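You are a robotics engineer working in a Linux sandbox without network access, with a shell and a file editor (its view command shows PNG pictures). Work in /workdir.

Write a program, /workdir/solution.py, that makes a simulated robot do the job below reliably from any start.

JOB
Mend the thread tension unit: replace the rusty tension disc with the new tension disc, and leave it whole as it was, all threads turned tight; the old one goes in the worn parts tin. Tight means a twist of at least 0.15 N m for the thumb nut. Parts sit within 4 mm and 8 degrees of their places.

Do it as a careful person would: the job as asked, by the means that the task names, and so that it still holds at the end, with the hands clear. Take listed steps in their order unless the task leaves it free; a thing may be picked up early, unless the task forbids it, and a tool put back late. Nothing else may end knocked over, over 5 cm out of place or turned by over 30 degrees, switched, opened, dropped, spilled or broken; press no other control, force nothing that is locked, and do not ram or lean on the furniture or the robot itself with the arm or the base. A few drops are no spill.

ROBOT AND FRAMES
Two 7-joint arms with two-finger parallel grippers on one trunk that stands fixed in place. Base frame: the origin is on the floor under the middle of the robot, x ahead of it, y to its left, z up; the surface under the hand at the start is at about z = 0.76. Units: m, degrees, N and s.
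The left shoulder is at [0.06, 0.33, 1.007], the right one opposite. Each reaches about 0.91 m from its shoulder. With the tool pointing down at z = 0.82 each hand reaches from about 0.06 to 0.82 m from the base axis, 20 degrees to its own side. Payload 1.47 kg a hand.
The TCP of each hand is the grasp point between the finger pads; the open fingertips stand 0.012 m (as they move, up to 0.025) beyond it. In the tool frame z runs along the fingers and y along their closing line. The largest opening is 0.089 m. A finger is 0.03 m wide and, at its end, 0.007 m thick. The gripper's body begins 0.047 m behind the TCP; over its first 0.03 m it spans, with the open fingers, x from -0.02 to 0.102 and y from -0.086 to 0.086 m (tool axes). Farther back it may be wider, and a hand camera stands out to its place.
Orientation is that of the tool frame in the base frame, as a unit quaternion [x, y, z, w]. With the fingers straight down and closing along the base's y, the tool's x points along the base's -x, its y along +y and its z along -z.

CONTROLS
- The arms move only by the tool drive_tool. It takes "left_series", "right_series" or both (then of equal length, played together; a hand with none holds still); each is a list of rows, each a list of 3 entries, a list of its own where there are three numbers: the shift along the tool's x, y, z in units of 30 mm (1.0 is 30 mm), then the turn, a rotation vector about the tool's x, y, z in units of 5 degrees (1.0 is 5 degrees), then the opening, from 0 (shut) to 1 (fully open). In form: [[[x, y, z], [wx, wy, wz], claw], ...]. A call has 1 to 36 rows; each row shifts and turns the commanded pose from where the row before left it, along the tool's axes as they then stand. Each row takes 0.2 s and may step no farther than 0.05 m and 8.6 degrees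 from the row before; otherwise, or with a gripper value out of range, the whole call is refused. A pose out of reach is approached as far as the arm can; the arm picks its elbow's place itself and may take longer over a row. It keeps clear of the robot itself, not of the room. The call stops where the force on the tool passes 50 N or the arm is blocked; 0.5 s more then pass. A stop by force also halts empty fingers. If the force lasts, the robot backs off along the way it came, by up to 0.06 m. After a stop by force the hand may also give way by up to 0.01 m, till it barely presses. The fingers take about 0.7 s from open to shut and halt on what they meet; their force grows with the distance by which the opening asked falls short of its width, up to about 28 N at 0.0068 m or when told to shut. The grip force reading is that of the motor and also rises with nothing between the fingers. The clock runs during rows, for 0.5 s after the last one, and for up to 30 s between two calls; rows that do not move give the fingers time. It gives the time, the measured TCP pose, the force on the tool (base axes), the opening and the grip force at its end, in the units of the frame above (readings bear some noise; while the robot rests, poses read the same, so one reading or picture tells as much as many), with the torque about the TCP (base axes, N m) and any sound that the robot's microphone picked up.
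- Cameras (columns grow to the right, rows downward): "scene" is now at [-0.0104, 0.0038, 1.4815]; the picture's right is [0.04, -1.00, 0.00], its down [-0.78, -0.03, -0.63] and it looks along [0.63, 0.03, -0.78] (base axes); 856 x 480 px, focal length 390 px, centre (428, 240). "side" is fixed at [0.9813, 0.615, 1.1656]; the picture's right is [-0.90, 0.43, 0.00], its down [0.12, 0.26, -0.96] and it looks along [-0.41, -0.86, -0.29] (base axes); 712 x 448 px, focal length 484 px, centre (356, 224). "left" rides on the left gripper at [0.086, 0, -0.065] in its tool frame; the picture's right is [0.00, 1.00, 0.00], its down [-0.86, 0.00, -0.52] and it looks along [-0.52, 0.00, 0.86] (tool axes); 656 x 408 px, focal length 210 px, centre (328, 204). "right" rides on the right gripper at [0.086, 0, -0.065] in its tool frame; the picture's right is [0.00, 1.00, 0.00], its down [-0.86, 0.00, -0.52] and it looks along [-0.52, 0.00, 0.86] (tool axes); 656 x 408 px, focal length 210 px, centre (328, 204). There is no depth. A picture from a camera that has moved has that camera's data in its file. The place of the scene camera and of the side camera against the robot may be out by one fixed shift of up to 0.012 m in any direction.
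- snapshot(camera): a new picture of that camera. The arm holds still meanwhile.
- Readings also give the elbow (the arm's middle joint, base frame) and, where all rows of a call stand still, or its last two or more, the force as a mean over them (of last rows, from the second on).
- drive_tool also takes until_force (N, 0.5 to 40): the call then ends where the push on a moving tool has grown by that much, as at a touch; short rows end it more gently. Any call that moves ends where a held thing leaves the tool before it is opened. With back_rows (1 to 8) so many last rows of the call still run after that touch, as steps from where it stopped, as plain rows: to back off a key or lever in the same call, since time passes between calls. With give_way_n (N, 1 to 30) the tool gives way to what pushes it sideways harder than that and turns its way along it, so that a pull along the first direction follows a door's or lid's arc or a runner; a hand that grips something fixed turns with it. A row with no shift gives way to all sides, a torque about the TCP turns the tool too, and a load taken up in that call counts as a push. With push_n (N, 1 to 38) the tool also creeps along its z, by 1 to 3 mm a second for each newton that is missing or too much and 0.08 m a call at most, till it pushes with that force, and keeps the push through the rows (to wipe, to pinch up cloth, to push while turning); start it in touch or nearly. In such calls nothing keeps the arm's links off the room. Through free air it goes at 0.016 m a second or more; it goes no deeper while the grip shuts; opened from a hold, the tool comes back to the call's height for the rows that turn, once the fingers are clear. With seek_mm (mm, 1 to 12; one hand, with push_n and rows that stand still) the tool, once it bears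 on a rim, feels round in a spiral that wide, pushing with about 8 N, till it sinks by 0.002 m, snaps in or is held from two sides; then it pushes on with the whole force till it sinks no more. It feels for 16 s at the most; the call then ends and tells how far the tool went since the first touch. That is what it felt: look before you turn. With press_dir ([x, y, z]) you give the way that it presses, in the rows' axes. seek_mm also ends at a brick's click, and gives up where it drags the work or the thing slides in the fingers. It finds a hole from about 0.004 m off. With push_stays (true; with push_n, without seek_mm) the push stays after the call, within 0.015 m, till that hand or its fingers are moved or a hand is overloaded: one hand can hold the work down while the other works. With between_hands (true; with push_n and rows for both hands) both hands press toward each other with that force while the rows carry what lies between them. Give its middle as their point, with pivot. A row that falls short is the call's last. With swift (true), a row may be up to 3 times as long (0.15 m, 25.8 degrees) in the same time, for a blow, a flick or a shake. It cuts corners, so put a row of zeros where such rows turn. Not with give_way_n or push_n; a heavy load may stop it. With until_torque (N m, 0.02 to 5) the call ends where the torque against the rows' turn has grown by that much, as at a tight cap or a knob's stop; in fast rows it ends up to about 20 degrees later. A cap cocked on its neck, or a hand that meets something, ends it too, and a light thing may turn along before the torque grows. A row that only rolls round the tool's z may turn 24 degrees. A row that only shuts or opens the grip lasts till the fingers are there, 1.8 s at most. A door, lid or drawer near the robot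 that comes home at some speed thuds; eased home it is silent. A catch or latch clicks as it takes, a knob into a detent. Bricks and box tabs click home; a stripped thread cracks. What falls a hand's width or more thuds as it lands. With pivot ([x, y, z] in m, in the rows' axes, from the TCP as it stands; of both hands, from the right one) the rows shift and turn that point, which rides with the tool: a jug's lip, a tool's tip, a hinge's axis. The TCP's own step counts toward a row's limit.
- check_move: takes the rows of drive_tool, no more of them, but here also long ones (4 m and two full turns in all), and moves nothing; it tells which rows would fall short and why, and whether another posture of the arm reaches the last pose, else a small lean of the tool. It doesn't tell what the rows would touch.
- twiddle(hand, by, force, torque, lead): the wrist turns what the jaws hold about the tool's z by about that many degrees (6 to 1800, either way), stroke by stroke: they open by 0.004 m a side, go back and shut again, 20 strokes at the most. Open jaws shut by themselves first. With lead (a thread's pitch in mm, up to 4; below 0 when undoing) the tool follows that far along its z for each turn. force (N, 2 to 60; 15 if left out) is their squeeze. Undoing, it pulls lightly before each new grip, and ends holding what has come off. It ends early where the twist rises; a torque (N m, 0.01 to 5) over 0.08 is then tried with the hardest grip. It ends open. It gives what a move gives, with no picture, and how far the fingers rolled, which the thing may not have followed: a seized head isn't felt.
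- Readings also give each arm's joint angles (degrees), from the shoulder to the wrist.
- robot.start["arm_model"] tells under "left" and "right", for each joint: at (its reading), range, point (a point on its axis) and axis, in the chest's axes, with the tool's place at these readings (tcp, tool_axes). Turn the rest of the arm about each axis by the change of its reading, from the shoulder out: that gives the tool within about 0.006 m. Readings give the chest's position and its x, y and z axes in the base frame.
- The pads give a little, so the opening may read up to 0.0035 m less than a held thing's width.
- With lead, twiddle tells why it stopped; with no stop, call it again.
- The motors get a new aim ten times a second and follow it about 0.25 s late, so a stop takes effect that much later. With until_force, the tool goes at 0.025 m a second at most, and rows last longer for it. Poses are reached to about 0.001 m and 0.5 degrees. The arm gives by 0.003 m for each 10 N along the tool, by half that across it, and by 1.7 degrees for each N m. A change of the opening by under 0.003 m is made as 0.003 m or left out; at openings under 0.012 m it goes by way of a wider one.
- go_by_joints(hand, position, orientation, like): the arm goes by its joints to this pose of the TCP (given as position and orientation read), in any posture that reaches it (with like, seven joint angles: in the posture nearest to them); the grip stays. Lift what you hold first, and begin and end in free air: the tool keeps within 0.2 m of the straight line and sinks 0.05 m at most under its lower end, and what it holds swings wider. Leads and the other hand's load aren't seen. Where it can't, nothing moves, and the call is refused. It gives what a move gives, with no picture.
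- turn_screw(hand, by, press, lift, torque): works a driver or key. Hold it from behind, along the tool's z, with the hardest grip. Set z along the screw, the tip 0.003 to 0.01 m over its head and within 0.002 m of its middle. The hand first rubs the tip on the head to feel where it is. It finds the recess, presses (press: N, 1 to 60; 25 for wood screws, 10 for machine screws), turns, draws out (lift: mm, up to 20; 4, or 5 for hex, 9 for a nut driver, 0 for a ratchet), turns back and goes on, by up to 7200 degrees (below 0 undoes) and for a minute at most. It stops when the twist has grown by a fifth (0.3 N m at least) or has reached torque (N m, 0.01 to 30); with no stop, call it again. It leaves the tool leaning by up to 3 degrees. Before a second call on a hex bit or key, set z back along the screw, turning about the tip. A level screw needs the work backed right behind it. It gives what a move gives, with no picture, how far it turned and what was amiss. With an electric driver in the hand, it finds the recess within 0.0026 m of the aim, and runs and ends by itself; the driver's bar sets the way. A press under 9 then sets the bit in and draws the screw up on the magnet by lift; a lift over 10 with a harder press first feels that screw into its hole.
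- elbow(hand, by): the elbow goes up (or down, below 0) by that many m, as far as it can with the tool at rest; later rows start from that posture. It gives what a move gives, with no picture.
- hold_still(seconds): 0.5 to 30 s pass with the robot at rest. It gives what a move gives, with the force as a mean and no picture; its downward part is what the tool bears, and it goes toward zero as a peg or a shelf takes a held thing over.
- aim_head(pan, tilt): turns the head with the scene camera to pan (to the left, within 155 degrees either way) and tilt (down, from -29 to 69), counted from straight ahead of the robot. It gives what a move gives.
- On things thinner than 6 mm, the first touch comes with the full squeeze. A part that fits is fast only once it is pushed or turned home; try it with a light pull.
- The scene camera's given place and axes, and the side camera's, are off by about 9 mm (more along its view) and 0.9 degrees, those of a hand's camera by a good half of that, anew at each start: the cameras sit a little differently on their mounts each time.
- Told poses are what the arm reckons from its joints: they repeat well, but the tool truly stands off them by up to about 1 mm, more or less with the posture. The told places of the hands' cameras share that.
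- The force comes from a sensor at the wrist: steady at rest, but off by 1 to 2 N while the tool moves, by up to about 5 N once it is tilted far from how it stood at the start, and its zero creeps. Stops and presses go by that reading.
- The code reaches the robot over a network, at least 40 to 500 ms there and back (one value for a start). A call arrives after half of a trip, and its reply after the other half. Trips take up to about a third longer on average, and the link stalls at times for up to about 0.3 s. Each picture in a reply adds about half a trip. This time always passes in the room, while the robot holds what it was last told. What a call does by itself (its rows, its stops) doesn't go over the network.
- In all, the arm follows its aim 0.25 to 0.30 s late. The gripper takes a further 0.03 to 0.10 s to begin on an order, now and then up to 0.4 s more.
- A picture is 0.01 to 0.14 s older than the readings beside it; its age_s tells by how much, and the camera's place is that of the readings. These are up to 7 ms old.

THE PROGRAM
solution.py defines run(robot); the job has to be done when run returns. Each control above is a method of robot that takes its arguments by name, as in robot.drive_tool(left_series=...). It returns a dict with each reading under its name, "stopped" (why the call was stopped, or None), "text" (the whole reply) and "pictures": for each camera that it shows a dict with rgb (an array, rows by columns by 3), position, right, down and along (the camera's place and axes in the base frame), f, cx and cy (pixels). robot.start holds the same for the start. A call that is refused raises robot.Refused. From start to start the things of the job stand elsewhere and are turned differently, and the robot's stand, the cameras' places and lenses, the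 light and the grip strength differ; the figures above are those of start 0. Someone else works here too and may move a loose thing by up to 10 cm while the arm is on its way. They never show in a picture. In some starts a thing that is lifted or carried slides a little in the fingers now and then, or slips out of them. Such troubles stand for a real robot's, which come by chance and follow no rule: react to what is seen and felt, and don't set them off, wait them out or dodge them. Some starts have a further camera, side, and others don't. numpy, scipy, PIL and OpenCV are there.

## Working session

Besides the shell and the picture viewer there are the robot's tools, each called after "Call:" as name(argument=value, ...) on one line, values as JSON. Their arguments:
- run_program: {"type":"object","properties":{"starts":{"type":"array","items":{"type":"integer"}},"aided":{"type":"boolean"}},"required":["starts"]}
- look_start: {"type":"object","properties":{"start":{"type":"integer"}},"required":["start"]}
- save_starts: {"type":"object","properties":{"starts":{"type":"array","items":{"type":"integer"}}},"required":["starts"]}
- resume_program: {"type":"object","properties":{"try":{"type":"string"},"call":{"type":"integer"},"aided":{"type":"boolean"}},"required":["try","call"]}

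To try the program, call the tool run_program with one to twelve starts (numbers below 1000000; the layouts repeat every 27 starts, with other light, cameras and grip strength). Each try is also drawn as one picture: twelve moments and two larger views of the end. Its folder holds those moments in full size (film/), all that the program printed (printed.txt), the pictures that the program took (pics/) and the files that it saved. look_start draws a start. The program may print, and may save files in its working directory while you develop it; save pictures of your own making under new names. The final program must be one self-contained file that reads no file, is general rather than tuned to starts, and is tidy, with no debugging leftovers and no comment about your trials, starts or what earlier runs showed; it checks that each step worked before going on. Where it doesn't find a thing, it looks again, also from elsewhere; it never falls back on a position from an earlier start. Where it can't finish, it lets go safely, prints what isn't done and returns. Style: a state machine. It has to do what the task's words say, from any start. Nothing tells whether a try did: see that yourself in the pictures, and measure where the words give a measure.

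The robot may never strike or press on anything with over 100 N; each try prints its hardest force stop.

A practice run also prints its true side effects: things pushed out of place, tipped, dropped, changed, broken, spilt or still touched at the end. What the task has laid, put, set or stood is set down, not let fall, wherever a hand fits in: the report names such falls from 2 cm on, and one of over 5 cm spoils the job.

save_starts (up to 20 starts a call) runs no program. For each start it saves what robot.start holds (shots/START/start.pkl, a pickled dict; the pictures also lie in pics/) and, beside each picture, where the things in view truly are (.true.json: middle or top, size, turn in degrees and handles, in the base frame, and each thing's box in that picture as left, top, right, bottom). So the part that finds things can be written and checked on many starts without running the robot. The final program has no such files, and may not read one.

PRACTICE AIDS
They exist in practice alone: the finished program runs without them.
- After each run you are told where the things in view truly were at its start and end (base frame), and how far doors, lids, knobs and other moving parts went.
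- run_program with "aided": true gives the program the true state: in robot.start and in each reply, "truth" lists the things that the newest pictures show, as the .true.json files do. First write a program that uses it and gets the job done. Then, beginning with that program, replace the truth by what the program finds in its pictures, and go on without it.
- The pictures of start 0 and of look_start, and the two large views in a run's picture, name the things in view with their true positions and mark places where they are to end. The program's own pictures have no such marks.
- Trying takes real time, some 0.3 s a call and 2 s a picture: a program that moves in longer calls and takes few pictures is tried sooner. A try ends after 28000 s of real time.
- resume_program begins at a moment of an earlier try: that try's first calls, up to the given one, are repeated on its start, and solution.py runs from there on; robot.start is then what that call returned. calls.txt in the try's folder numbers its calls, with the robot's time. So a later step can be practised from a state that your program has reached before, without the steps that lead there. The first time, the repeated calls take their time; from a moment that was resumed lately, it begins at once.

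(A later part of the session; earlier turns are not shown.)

```bash
cd /workdir; ls; ls runs | tail -20; cat src/head.py src/arm.py
```

```text
crop.py
lib0.py
pics
runs
shots
solution.py
src
start0
summ.py
t1.py
005_start7
006_start0
007_start0
008_start0
009_start0
010_start0
011_start0
012_start0
013_start0
013_start1
013_start11
013_start14
013_start2
013_start3
013_start4
013_start5
013_start6
013_start7
013_start8
013_start9
import cv2
import numpy as np
from scipy import ndimage
from scipy.optimize import least_squares
from scipy.spatial.transform import Rotation

OPEN = 0.0887
COMPLIANCE = np.array([0.00015, 0.00015, 0.0003])
TABLE = 0.76
# ---------------------------------------------------------------- arm

def tool_rotation(yaw, pitch=0.0):
    """Fingers down; at yaw 0 the camera is on the robot's side; pitch leans them away from it."""
    return (Rotation.from_euler('z', yaw, degrees=True) * Rotation.from_quat([0, 1, 0, 0])
            * Rotation.from_euler('y', -pitch, degrees=True))


def tip_length(width):
    """How far the fingertips stand beyond the TCP at this opening."""
    return np.sqrt(0.055 ** 2 - ((width - 0.018) / 2) ** 2) - 0.0297


def wrap(angle):
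    return (angle + 180.0) % 360.0 - 180.0


class Arm:
    """Moves one hand to absolute poses by keeping track of its commanded pose."""

    def __init__(self, robot, side):
        self.robot, self.side = robot, side
        self.sign = 1 if side == 'left' else -1
        start = robot.start
        self.shoulder = np.add(start['chest position'], start['arm_model'][side]['point'][0])
        self.reply = start
        self.opening = OPEN
        self.pos, self.rot = self.measured()
        self.yaw = 0.0

    def reading(self, name):
        return self.reply[f'{self.side}_{name}']

    def measured(self):
        return np.array(self.reading('position')), Rotation.from_quat(self.reading('orientation'))

    @property
    def width(self):
        return self.reading('gripper_width')

    @property
    def force(self):
        return np.array(self.reading('ft_force'))

    @property
    def wrist(self):
        return self.reading('joint angles')[6]

    @property
    def pitch(self):
        return -np.degrees(np.arcsin(self.rot.apply([1, 0, 0])[2]))

    def bearing(self, point):
        return np.degrees(np.arctan2(point[1] - self.shoulder[1], point[0] - self.shoulder[0]))

    def wrist_at(self, point, yaw):
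        """The last joint's angle to be expected at this place and yaw."""
        return self.wrist + self.sign * (yaw - self.yaw - self.bearing(point) + self.bearing(self.pos))

    def reach_margin(self, point, yaw=0.0, pitch=0.0):
        axis = tool_rotation(yaw, pitch).apply([0, 0, 1])
        span = np.asarray(point) - 0.247 * axis - self.shoulder
        along = span @ axis
        return 0.649 - np.hypot(along, np.linalg.norm(span - along * axis) - 0.076)

    def row(self, shift=(0, 0, 0), turn=(0, 0, 0)):
        return [[float(s) / 0.03 for s in shift], [float(t) / 5 for t in turn],
                float(np.clip(self.opening / OPEN, 0, 1))]

    def roll_rows(self, angle, step=23.9):
        """Rows that turn the hand about its own axis, anticlockwise as seen from behind it."""
        count = int(np.ceil(abs(angle) / step))
        return [self.row(turn=(0, 0, -angle / max(count, 1)))] * count

    def drive(self, rows, **options):
        """Plays rows; returns why they were stopped, or None."""
        for first in range(0, len(rows), 36):
            batch = rows[first:first + 36]
            wrist, yaw, bearing = self.wrist, self.yaw, self.bearing(self.pos)
            self.reply = self.robot.drive_tool(**{self.side + '_series': batch}, **options)
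            self._follow(batch, options)
            rough = yaw + self.sign * (self.wrist - wrist) + self.bearing(self.pos) - bearing
            closing = self.rot.apply([0, 1, 0])
            self.yaw = rough + wrap(np.degrees(np.arctan2(-closing[0], closing[1])) - rough)
            if self.reply['stopped']:
                return self.reply['stopped']
        return None

    def _follow(self, rows, options):
        origin = self.pos
        for shift, turn, _ in rows:
            self.pos = self.pos + self.rot.apply(np.multiply(shift, 0.03))
            self.rot = self.rot * Rotation.from_rotvec(np.multiply(turn, 5.0), degrees=True)
        pos, rot = self.measured()
        stopped = self.reply['stopped'] or ''
        line = self.pos - origin
        if "row's line" in stopped and np.linalg.norm(line) > 1e-4:
            self.pos = origin + line * ((pos - origin) @ line) / (line @ line)
        elif 'measured one' in stopped or 'push_n' in options:
            self.pos = pos - COMPLIANCE * self.force * (not stopped)
        free = np.linalg.norm(self.force) < 1.5
        if np.linalg.norm(pos - self.pos) > (0.002 if free else 0.008):
            self.pos = pos
        elif free:
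            self.pos = self.pos + 0.15 * (pos - self.pos)
        error = (self.rot.inv() * rot).as_rotvec()
        gain = 1.0 if np.linalg.norm(error) > np.radians(1.5) or 'measured one' in stopped else 0.15 * free
        self.rot = self.rot * Rotation.from_rotvec(gain * error)

    def move(self, target, yaw=None, pitch=None, step=0.04, **options):
        """Goes straight to a pose; a long turn is partly made on the spot first."""
        target = np.asarray(target, float)
        yaw = self.yaw if yaw is None else yaw
        pitch = self.pitch if pitch is None else pitch
        count = int(max(1, np.ceil(np.linalg.norm(target - self.pos) / step),
                        np.ceil(abs(pitch - self.pitch) / 5)))
        rows, rot, yaw0, pitch0 = [], self.rot, self.yaw, self.pitch
        spare = abs(yaw - yaw0) - (7.5 if abs(pitch - pitch0) < 2 else 6.0) * count
        if spare > 0 and abs(pitch0) < 2:
            spare *= np.sign(yaw - yaw0)
            rows = self.roll_rows(spare)
            rot, yaw0 = rot * Rotation.from_euler('z', -spare, degrees=True), yaw0 + spare
        elif spare > 0:
            count = int(np.ceil(abs(yaw - yaw0) / 6))
        for share in np.arange(1, count + 1) / count:
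            goal = tool_rotation(yaw0 + share * (yaw - yaw0), pitch0 + share * (pitch - pitch0))
            rows.append(self.row(rot.inv().apply((target - self.pos) / count),
                                 (rot.inv() * goal).as_rotvec(degrees=True)))
            rot = goal
        return self.drive(rows, **options)

    def lift(self, height, step=0.02, **options):
        """Goes straight up or down to this height of the TCP."""
        count = int(max(1, np.ceil(abs(height - self.pos[2]) / step)))
        shift = self.rot.inv().apply([0, 0, (height - self.pos[2]) / count])
        return self.drive([self.row(shift)] * count, **options)

    def feel_down(self, height, force=2.5):
        """Sinks to this height at most; tells whether something was touched on the way."""
        return self.lift(height, step=0.004, until_force=force) is not None

    def set_opening(self, opening):
        self.opening = opening
        self.drive([self.row()])

    def rest(self, seconds):
        """Holds still and gives the mean force."""
        self.reply = self.robot.hold_still(seconds=seconds)
        return np.array(self.reading('mean force'))
```

```bash
cd /workdir; cat src/aided.py src/dev.py
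```

```text
class Lost(Exception): pass
PARTS={'nut':(0.026,0.015,0.063,0.0025),'spr':(0.014,0.021,0.042,0.008),'cup':(0.032,0.008,0.039,0.0025),'old':(0.04,0.008,0.031,0.0015),'new':(0.04,0.008,0.031,0.002)}
def ortho(c,z,x0,x1,y0,y1,res):
    X,Y=np.meshgrid(np.arange(x0,x1,res),np.arange(y0,y1,res),indexing='ij')
    P=np.stack([X,Y,np.full_like(X,z)],-1)-c['position']
    d=np.maximum(P@c['along'],1e-3)
    u=c['cx']+c['f']*(P@c['right'])/d-0.5; v=c['cy']+c['f']*(P@c['down'])/d-0.5
    return cv2.remap(c['rgb'],u.astype('f4'),v.astype('f4'),cv2.INTER_LINEAR),X,Y
def free_table(c,b):
    im,X,Y=ortho(c,TABLE,0.25,1.05,-0.65,0.5,0.003)
    L=np.log(cv2.GaussianBlur(im.astype('f4'),(0,0),1.0)+8)
    g=np.sqrt((np.gradient(L,axis=0)**2+np.gradient(L,axis=1)**2).mean(2))
    near=np.hypot(X-b[0],Y-b[1])<0.13
    ref=np.percentile(L[near],65,axis=0); D=L-ref
    ok=(g<0.022)&(D.mean(2)>-0.35)&(np.ptp(D,axis=2)<0.10)
    ok=ndimage.binary_opening(ok,iterations=2)
    lab,n=ndimage.label(ok); k=np.bincount(lab[near&ok]).argmax()
    return ndimage.distance_transform_edt(lab==k)*0.003,X,Y
class Job:
    def __init__(s,robot):
        s.r=robot; s.arms={k:Arm(robot,k) for k in('left','right')}; s.spots={}
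    def T(s,k): return np.array(s.r.full[k]['centre'])
    def snap(s): return s.r.snapshot(camera=s.a.side)
    def plan(s,p,z,w,lean=True,prefer=None):
        a=s.a; best=None; b=s.T('blk')
        pts=np.array([[x,sg*y,zz] for sg in(1,-1) for x in(-0.015,0.015) for y,zz in((w/2+0.007,0.024),(w/2+0.015,0.004),(w/2+0.03,-0.02),(w/2+0.042,-0.047))]+[[x,y,-0.047] for x in(0.05,0.075,0.102) for y in(-0.025,0,0.025)])
        for pitch in ((0,8,-8,16,-16,24,-24,32,-32) if lean else (0,)):
            for yaw in np.arange(-400,400,10.):
                j=a.wrist_at(p,yaw)
                if abs(j)>140: continue
                if min(a.reach_margin([p[0],p[1],zz],yaw,pitch) for zz in(z,0.872))<0.012 and lean: continue
                q=tool_rotation(yaw,pitch).apply(pts)+[p[0],p[1],z]
                cost=abs(pitch)*1.0+abs(yaw-a.yaw)*0.02+20*max(0,(q[-2,0]-p[0])/0.1)
                cost+=3000*np.maximum(0,0.05-np.hypot(*(q[:,:2]-b[:2]).T))[q[:,2]<0.85].sum()*(np.hypot(*(p[:2]-b[:2]))>0.03)
                d=ndimage.map_coordinates(s.room,[(q[:,0]-0.25)/0.003,(q[:,1]+0.65)/0.003],order=1)
                cost+=200*np.maximum(0,0.015-d)[q[:,2]<0.80].sum()+3000*np.maximum(0,0.80-q[-9:,2]).sum()
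                if prefer is not None: cost+=15*np.sin(np.radians(yaw-prefer))**2
                if best is None or cost<best[0]: best=(cost,yaw,pitch)
        log('plan',p,best)
        return best[1:]
    def spot(s):
        a=s.a; b=s.T('blk'); X,Y=s.X,s.Y
        cost=np.hypot(X-b[0],Y-b[1])+5*np.maximum(0,0.06-s.room)+5*np.maximum(0,np.hypot(X-a.shoulder[0],Y-a.shoulder[1])-0.66)+5*np.maximum(0,0.10-np.hypot(X-b[0],Y-b[1]))
        for q in s.spots.values(): cost=cost+5*np.maximum(0,0.075-np.hypot(X-q[0],Y-q[1]))
        i=np.unravel_index(cost.argmin(),cost.shape); return np.array([X[i],Y[i]])
    def held(s,k):
        if abs(s.a.width-PARTS[k][0]+0.001)>0.004: raise Lost(k)
    def over(s,p,yaw=None,pitch=None,z=0.872):
        a=s.a
        if a.pos[2]<z-0.002: a.lift(z)
        return a.move([p[0],p[1],z],yaw,pitch)
    def park(s,k):
        a=s.a; d,h,seat,g=PARTS[k]; s.held(k)
        p=s.spots[k]=s.spot(); z=TABLE+g+tip_length(d)
        yaw,_=s.plan(p,z,d+0.014,lean=False)
        s.over(p,yaw); s.held(k); s.snap(); a.lift(z+0.02); s.held(k); a.feel_down(z-0.006,2); s.held(k)
        a.set_opening(d+0.012); s.snap(); a.lift(0.872); s.snap()
    def take(s,k):
        a=s.a; d,h,seat,g=PARTS[k]; b=s.T('blk'); a.opening=d+0.012
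        s.over(b,s.yaw,0); s.snap(); b=s.T('blk'); z=TABLE+seat+g+tip_length(d)
        a.move([b[0],b[1],0.865]); a.feel_down(z); s.snap(); a.set_opening(0.009 if k=='spr' else 0); s.held(k)
        if k=='cup':
            a.lift(z+0.01,step=0.005)
            for i in range(10):
                s.snap()
                if s.T('old')[2]<0.797: break
                log('clings',a.rest(1.0))
        a.lift(0.872,step=0.01); s.snap(); s.held(k)
    def pick(s,k):
        a=s.a; d,h,seat,g=PARTS[k]; a.opening=d+0.016; z=TABLE+g+tip_length(d)
        p=s.spots.get(k,s.T(k)[:2])
        for i in range(3):
            yaw,pitch=s.plan(p,z,d+0.016); s.over(p,yaw,pitch); s.snap()
            q=s.T(k)
            if np.hypot(*(q[:2]-p[:2]))<0.01: break
            log('MOVED',k); p=q
        lean=np.radians(pitch); off=(tip_length(d)-0.004)*np.sin(lean)*np.array([np.cos(np.radians(yaw)),np.sin(np.radians(yaw))])
        z=TABLE+g+tip_length(d)*np.cos(lean)+0.008*abs(np.sin(lean))
        a.move([*(q[:2]-off),z+0.035]); s.snap(); a.feel_down(z); s.snap(); a.set_opening(0.009 if k=='spr' else 0); s.held(k)
        a.lift(0.872); s.snap(); s.held(k); s.spots.pop(k,None)
        if pitch:
            p=s.spots[k]=s.spot(); s.over(p); a.lift(z+0.02); a.feel_down(z-0.006,2); a.set_opening(d+0.012); a.lift(0.872); s.pick(k)
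    def fit(s,k):
        a=s.a; d,h,seat,g=PARTS[k]; z=TABLE+seat+g+tip_length(d)
        s.over(s.T('blk'),s.yaw if k!='nut' else a.yaw+a.sign*(a.sign*150-a.wrist_at(s.T('blk'),a.yaw)),0,z=0.875); s.snap(); s.held(k)
        for i in range(3):
            e=s.T('blk')-s.T(k)
            a.move([*(a.pos[:2]+e[:2]),0.868]); a.feel_down(z-0.004,2); s.held(k)
            if a.pos[2]<z+(0.007 if k=='nut' else 0.004): break
            s.snap()
            a.drive([a.row()]*3,push_n=4,seek_mm=4); s.held(k)
            if a.pos[2]<z+(0.007 if k=='nut' else 0.004): break
            a.lift(0.875); s.snap()
        else: raise Lost('fit')
        s.snap()
        if k!='nut':
            a.set_opening(d+0.012); a.lift(0.872); s.snap()
    def wind(s,j,dz=0):
        a=s.a; a.opening=0.037
        a.drive([a.row(),a.row((0,0,-dz))]+a.roll_rows(a.sign*(j-a.wrist)))
    def torque_steps(s,step,n,limit):
        a=s.a
        for i in range(n):
            a.drive(a.roll_rows(step)+[a.row()]); log('   nut yaw',s.r.full['nut']['yaw'],'blk',s.r.full['blk']['yaw'],a.reading('wrist_torque'))
            if abs(a.reading('wrist_torque')[2])>limit: break
    def go(s):
        r=s.r
        for a in s.arms.values(): a.move([0.36,a.sign*0.46,1.08],a.sign*45)
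        r.aim_head(pan=0,tilt=50)
        c=r.snapshot(camera='scene')['pictures']['scene']; b=s.T('blk')
        s.room,s.X,s.Y=free_table(c,b)
        def cost(a): return sum(max(0,0.02-a.reach_margin([*s.T(k)[:2],0.87]))*w for k,w in(('blk',10),('new',1),('tin',1)))-0.01*a.reach_margin([*b[:2],0.87])
        a=s.a=min(s.arms.values(),key=cost); log('arm',a.side)
        back=(a.shoulder-b)[:2]; back/=np.linalg.norm(back)
        s.yaw=a.yaw+a.sign*(-110-a.wrist_at(b,a.yaw))
        a.opening=0.05
        a.move([*(b[:2]+0.06*back),0.98],s.yaw); s.snap()
        s.over(b,s.yaw,z=0.89); s.snap(); b=s.T('blk')
        for j in(-20,60,145):
            a.drive(a.roll_rows(a.sign*(j-a.wrist))); s.snap()
        a.move([*(b[:2]+0.02*back),0.92]); s.snap()
        a.opening=0; s.over(b,z=0.875); a.set_opening(0); a.feel_down(0.85,2); a.lift(0.872); a.set_opening(0.037)
        z=TABLE+0.063+0.0025+tip_length(0.026); a.feel_down(z); s.snap()
        s.wind(-a.sign*160); a.set_opening(0); s.torque_steps(4,6,9)
        a.drive(a.roll_rows(300))
        for i in range(9):
            s.wind(-a.sign*160,0.0009); a.set_opening(0); a.drive(a.roll_rows(320))
            if i>=4:
                z=a.pos[2]; a.lift(z+0.003)
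                if a.force[2]>-1.5: break
                a.lift(z)
        a.lift(0.872); s.snap(); s.park('nut')
        for k in('spr','cup'): s.take(k); s.park(k)
        s.take('old'); p=s.T('tin')
        for i in range(3):
            yaw,pitch=s.plan(p,0.79,0.05,prefer=r.full['tin']['yaw']+90); s.over(p,yaw,pitch); s.snap(); s.held('old'); q=s.T('tin')
            if np.hypot(*(q-p)[:2])<0.01: break
            log('MOVED tin'); p=q
        e=q-s.T('old'); a.move([*(a.pos[:2]+e[:2]),0.825]); s.held('old'); a.feel_down(0.78,2); s.held('old'); a.set_opening(0.047); a.lift(0.872); s.snap()
        for k in('new','cup','spr','nut'): s.pick(k); s.fit(k)
        a.drive(a.roll_rows(-300),push_n=4); s.snap()
        a.lift(a.pos[2]+0.001); a.lift(a.pos[2]+0.003); a.lift(a.pos[2]-0.003)
        for i in range(9):
            s.wind(a.sign*160,-0.0009); a.set_opening(0)
            if a.drive(a.roll_rows(-320,23.9 if i<4 else 10),until_torque=0.1): break
        s.snap(); s.wind(0); a.set_opening(0); s.torque_steps(-4,12,0.3)
        a.set_opening(0.04); a.lift(0.9); s.snap()
def run(robot):
    j=Job(robot)
    try: j.go()
    except Lost as e:
        log('LOST',e); print('LOST',e); j.snap(); j.a.rest(2); j.a.lift(0.9); j.snap(); j.a.move(j.a.pos+[-0.08,0,0.06]); j.snap()


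# ---- development wrapper (not part of the final program) ----
import pickle as _pickle
_SHORT={'thumb nut':'nut','tension spring':'spr','brass pressure disc':'cup','rusty tension disc':'old','new tension disc':'new','tension block':'blk','worn parts tin':'tin'}
_LOG=open('log.txt','w')
def log(*a):
    print(*a,file=_LOG); _LOG.flush()
class _Spy:
    def __init__(s,robot):
        s._r=robot; s.start=robot.start; s.Refused=robot.Refused; s.truth={}; s.full={}; s.shots=[]; s.last=robot.start; s.n=0; s.side='right'
        s._truth(robot.start)
    def _truth(s,r):
        out=[]
        for t in r.get('truth',[]):
            if t['name'] in _SHORT and 'centre' in t:
                k=_SHORT[t['name']]; v=(tuple(t['centre']),t['tilt']); s.full[k]=t
                if s.truth.get(k)!=v: out.append('%s%s y%d t%d'%(k,[int(round(x*1000)) for x in t['centre']],t['yaw'],t['tilt']))
                s.truth[k]=v
        return ' '.join(out)
    def __getattr__(s,name):
        f=getattr(s._r,name)
        def g(**kw):
            import sys
            fr=sys._getframe(1); chain=[]
            while fr and len(chain)<5 and fr.f_code.co_name not in('run','_run'): chain.append(fr.f_code.co_name); fr=fr.f_back
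            s.n+=1
            r=f(**kw); tr=s._truth(r); tag='<'.join(chain)
            if name=='snapshot':
                p=r['pictures'][kw['camera']]
                s.shots.append(dict(tag=tag,n=s.n,camera=kw['camera'],cam={k:v for k,v in p.items() if k!='rgb'},truth=dict(s.full),seen=[_SHORT.get(t['name']) for t in r.get('truth',[])],last={k:v for k,v in s.last.items() if k not in('pictures','truth','text')}))
                _pickle.dump(s.shots,open('shots.pkl','wb'))
                log('#%d snap %d'%(s.n,len(s.shots)-1),kw['camera'],tag,tr)
            elif 'time_s' in r:
                s.last=r
                k='left' if 'left_series' in kw and 'right_series' not in kw else 'right' if 'right_series' in kw else kw.get('hand',s.side); s.side=k
                extra=[x.replace('stopped in row','STOP').replace('the force on the tool changed by as much as was asked','force').split('; the commanded')[0][:170] for x in r['text'].split('\n') if not x.startswith(('time_s','left_','right_','chest','head','left joints','right joints'))]
                R=Rotation.from_quat(r[k+'_orientation']); z=R.apply([0,0,1]); x=R.apply([-1,0,0])
                log('#%d %.0fs'%(s.n,r['time_s']),tag,k[0],[round(v*1000,1) for v in r[k+'_position']],'ln%.1f,%.1f yw%.0f j%.0f'%(np.degrees(z[0]),np.degrees(z[1]),np.degrees(np.arctan2(x[1],x[0])),r[k+'_joint angles'][6]),'F%s'%r[k+'_ft_force'],'Tz%.2f'%r[k+'_wrist_torque'][2],'w%.1f/%.0f'%(r[k+'_gripper_width']*1000,r[k+'_gripper_force']),' '.join(extra),tr)
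            return r
        return g
_run=run
def run(robot):
    import traceback
    try: _run(_Spy(robot))
    except Exception:
        log(traceback.format_exc()); raise
```

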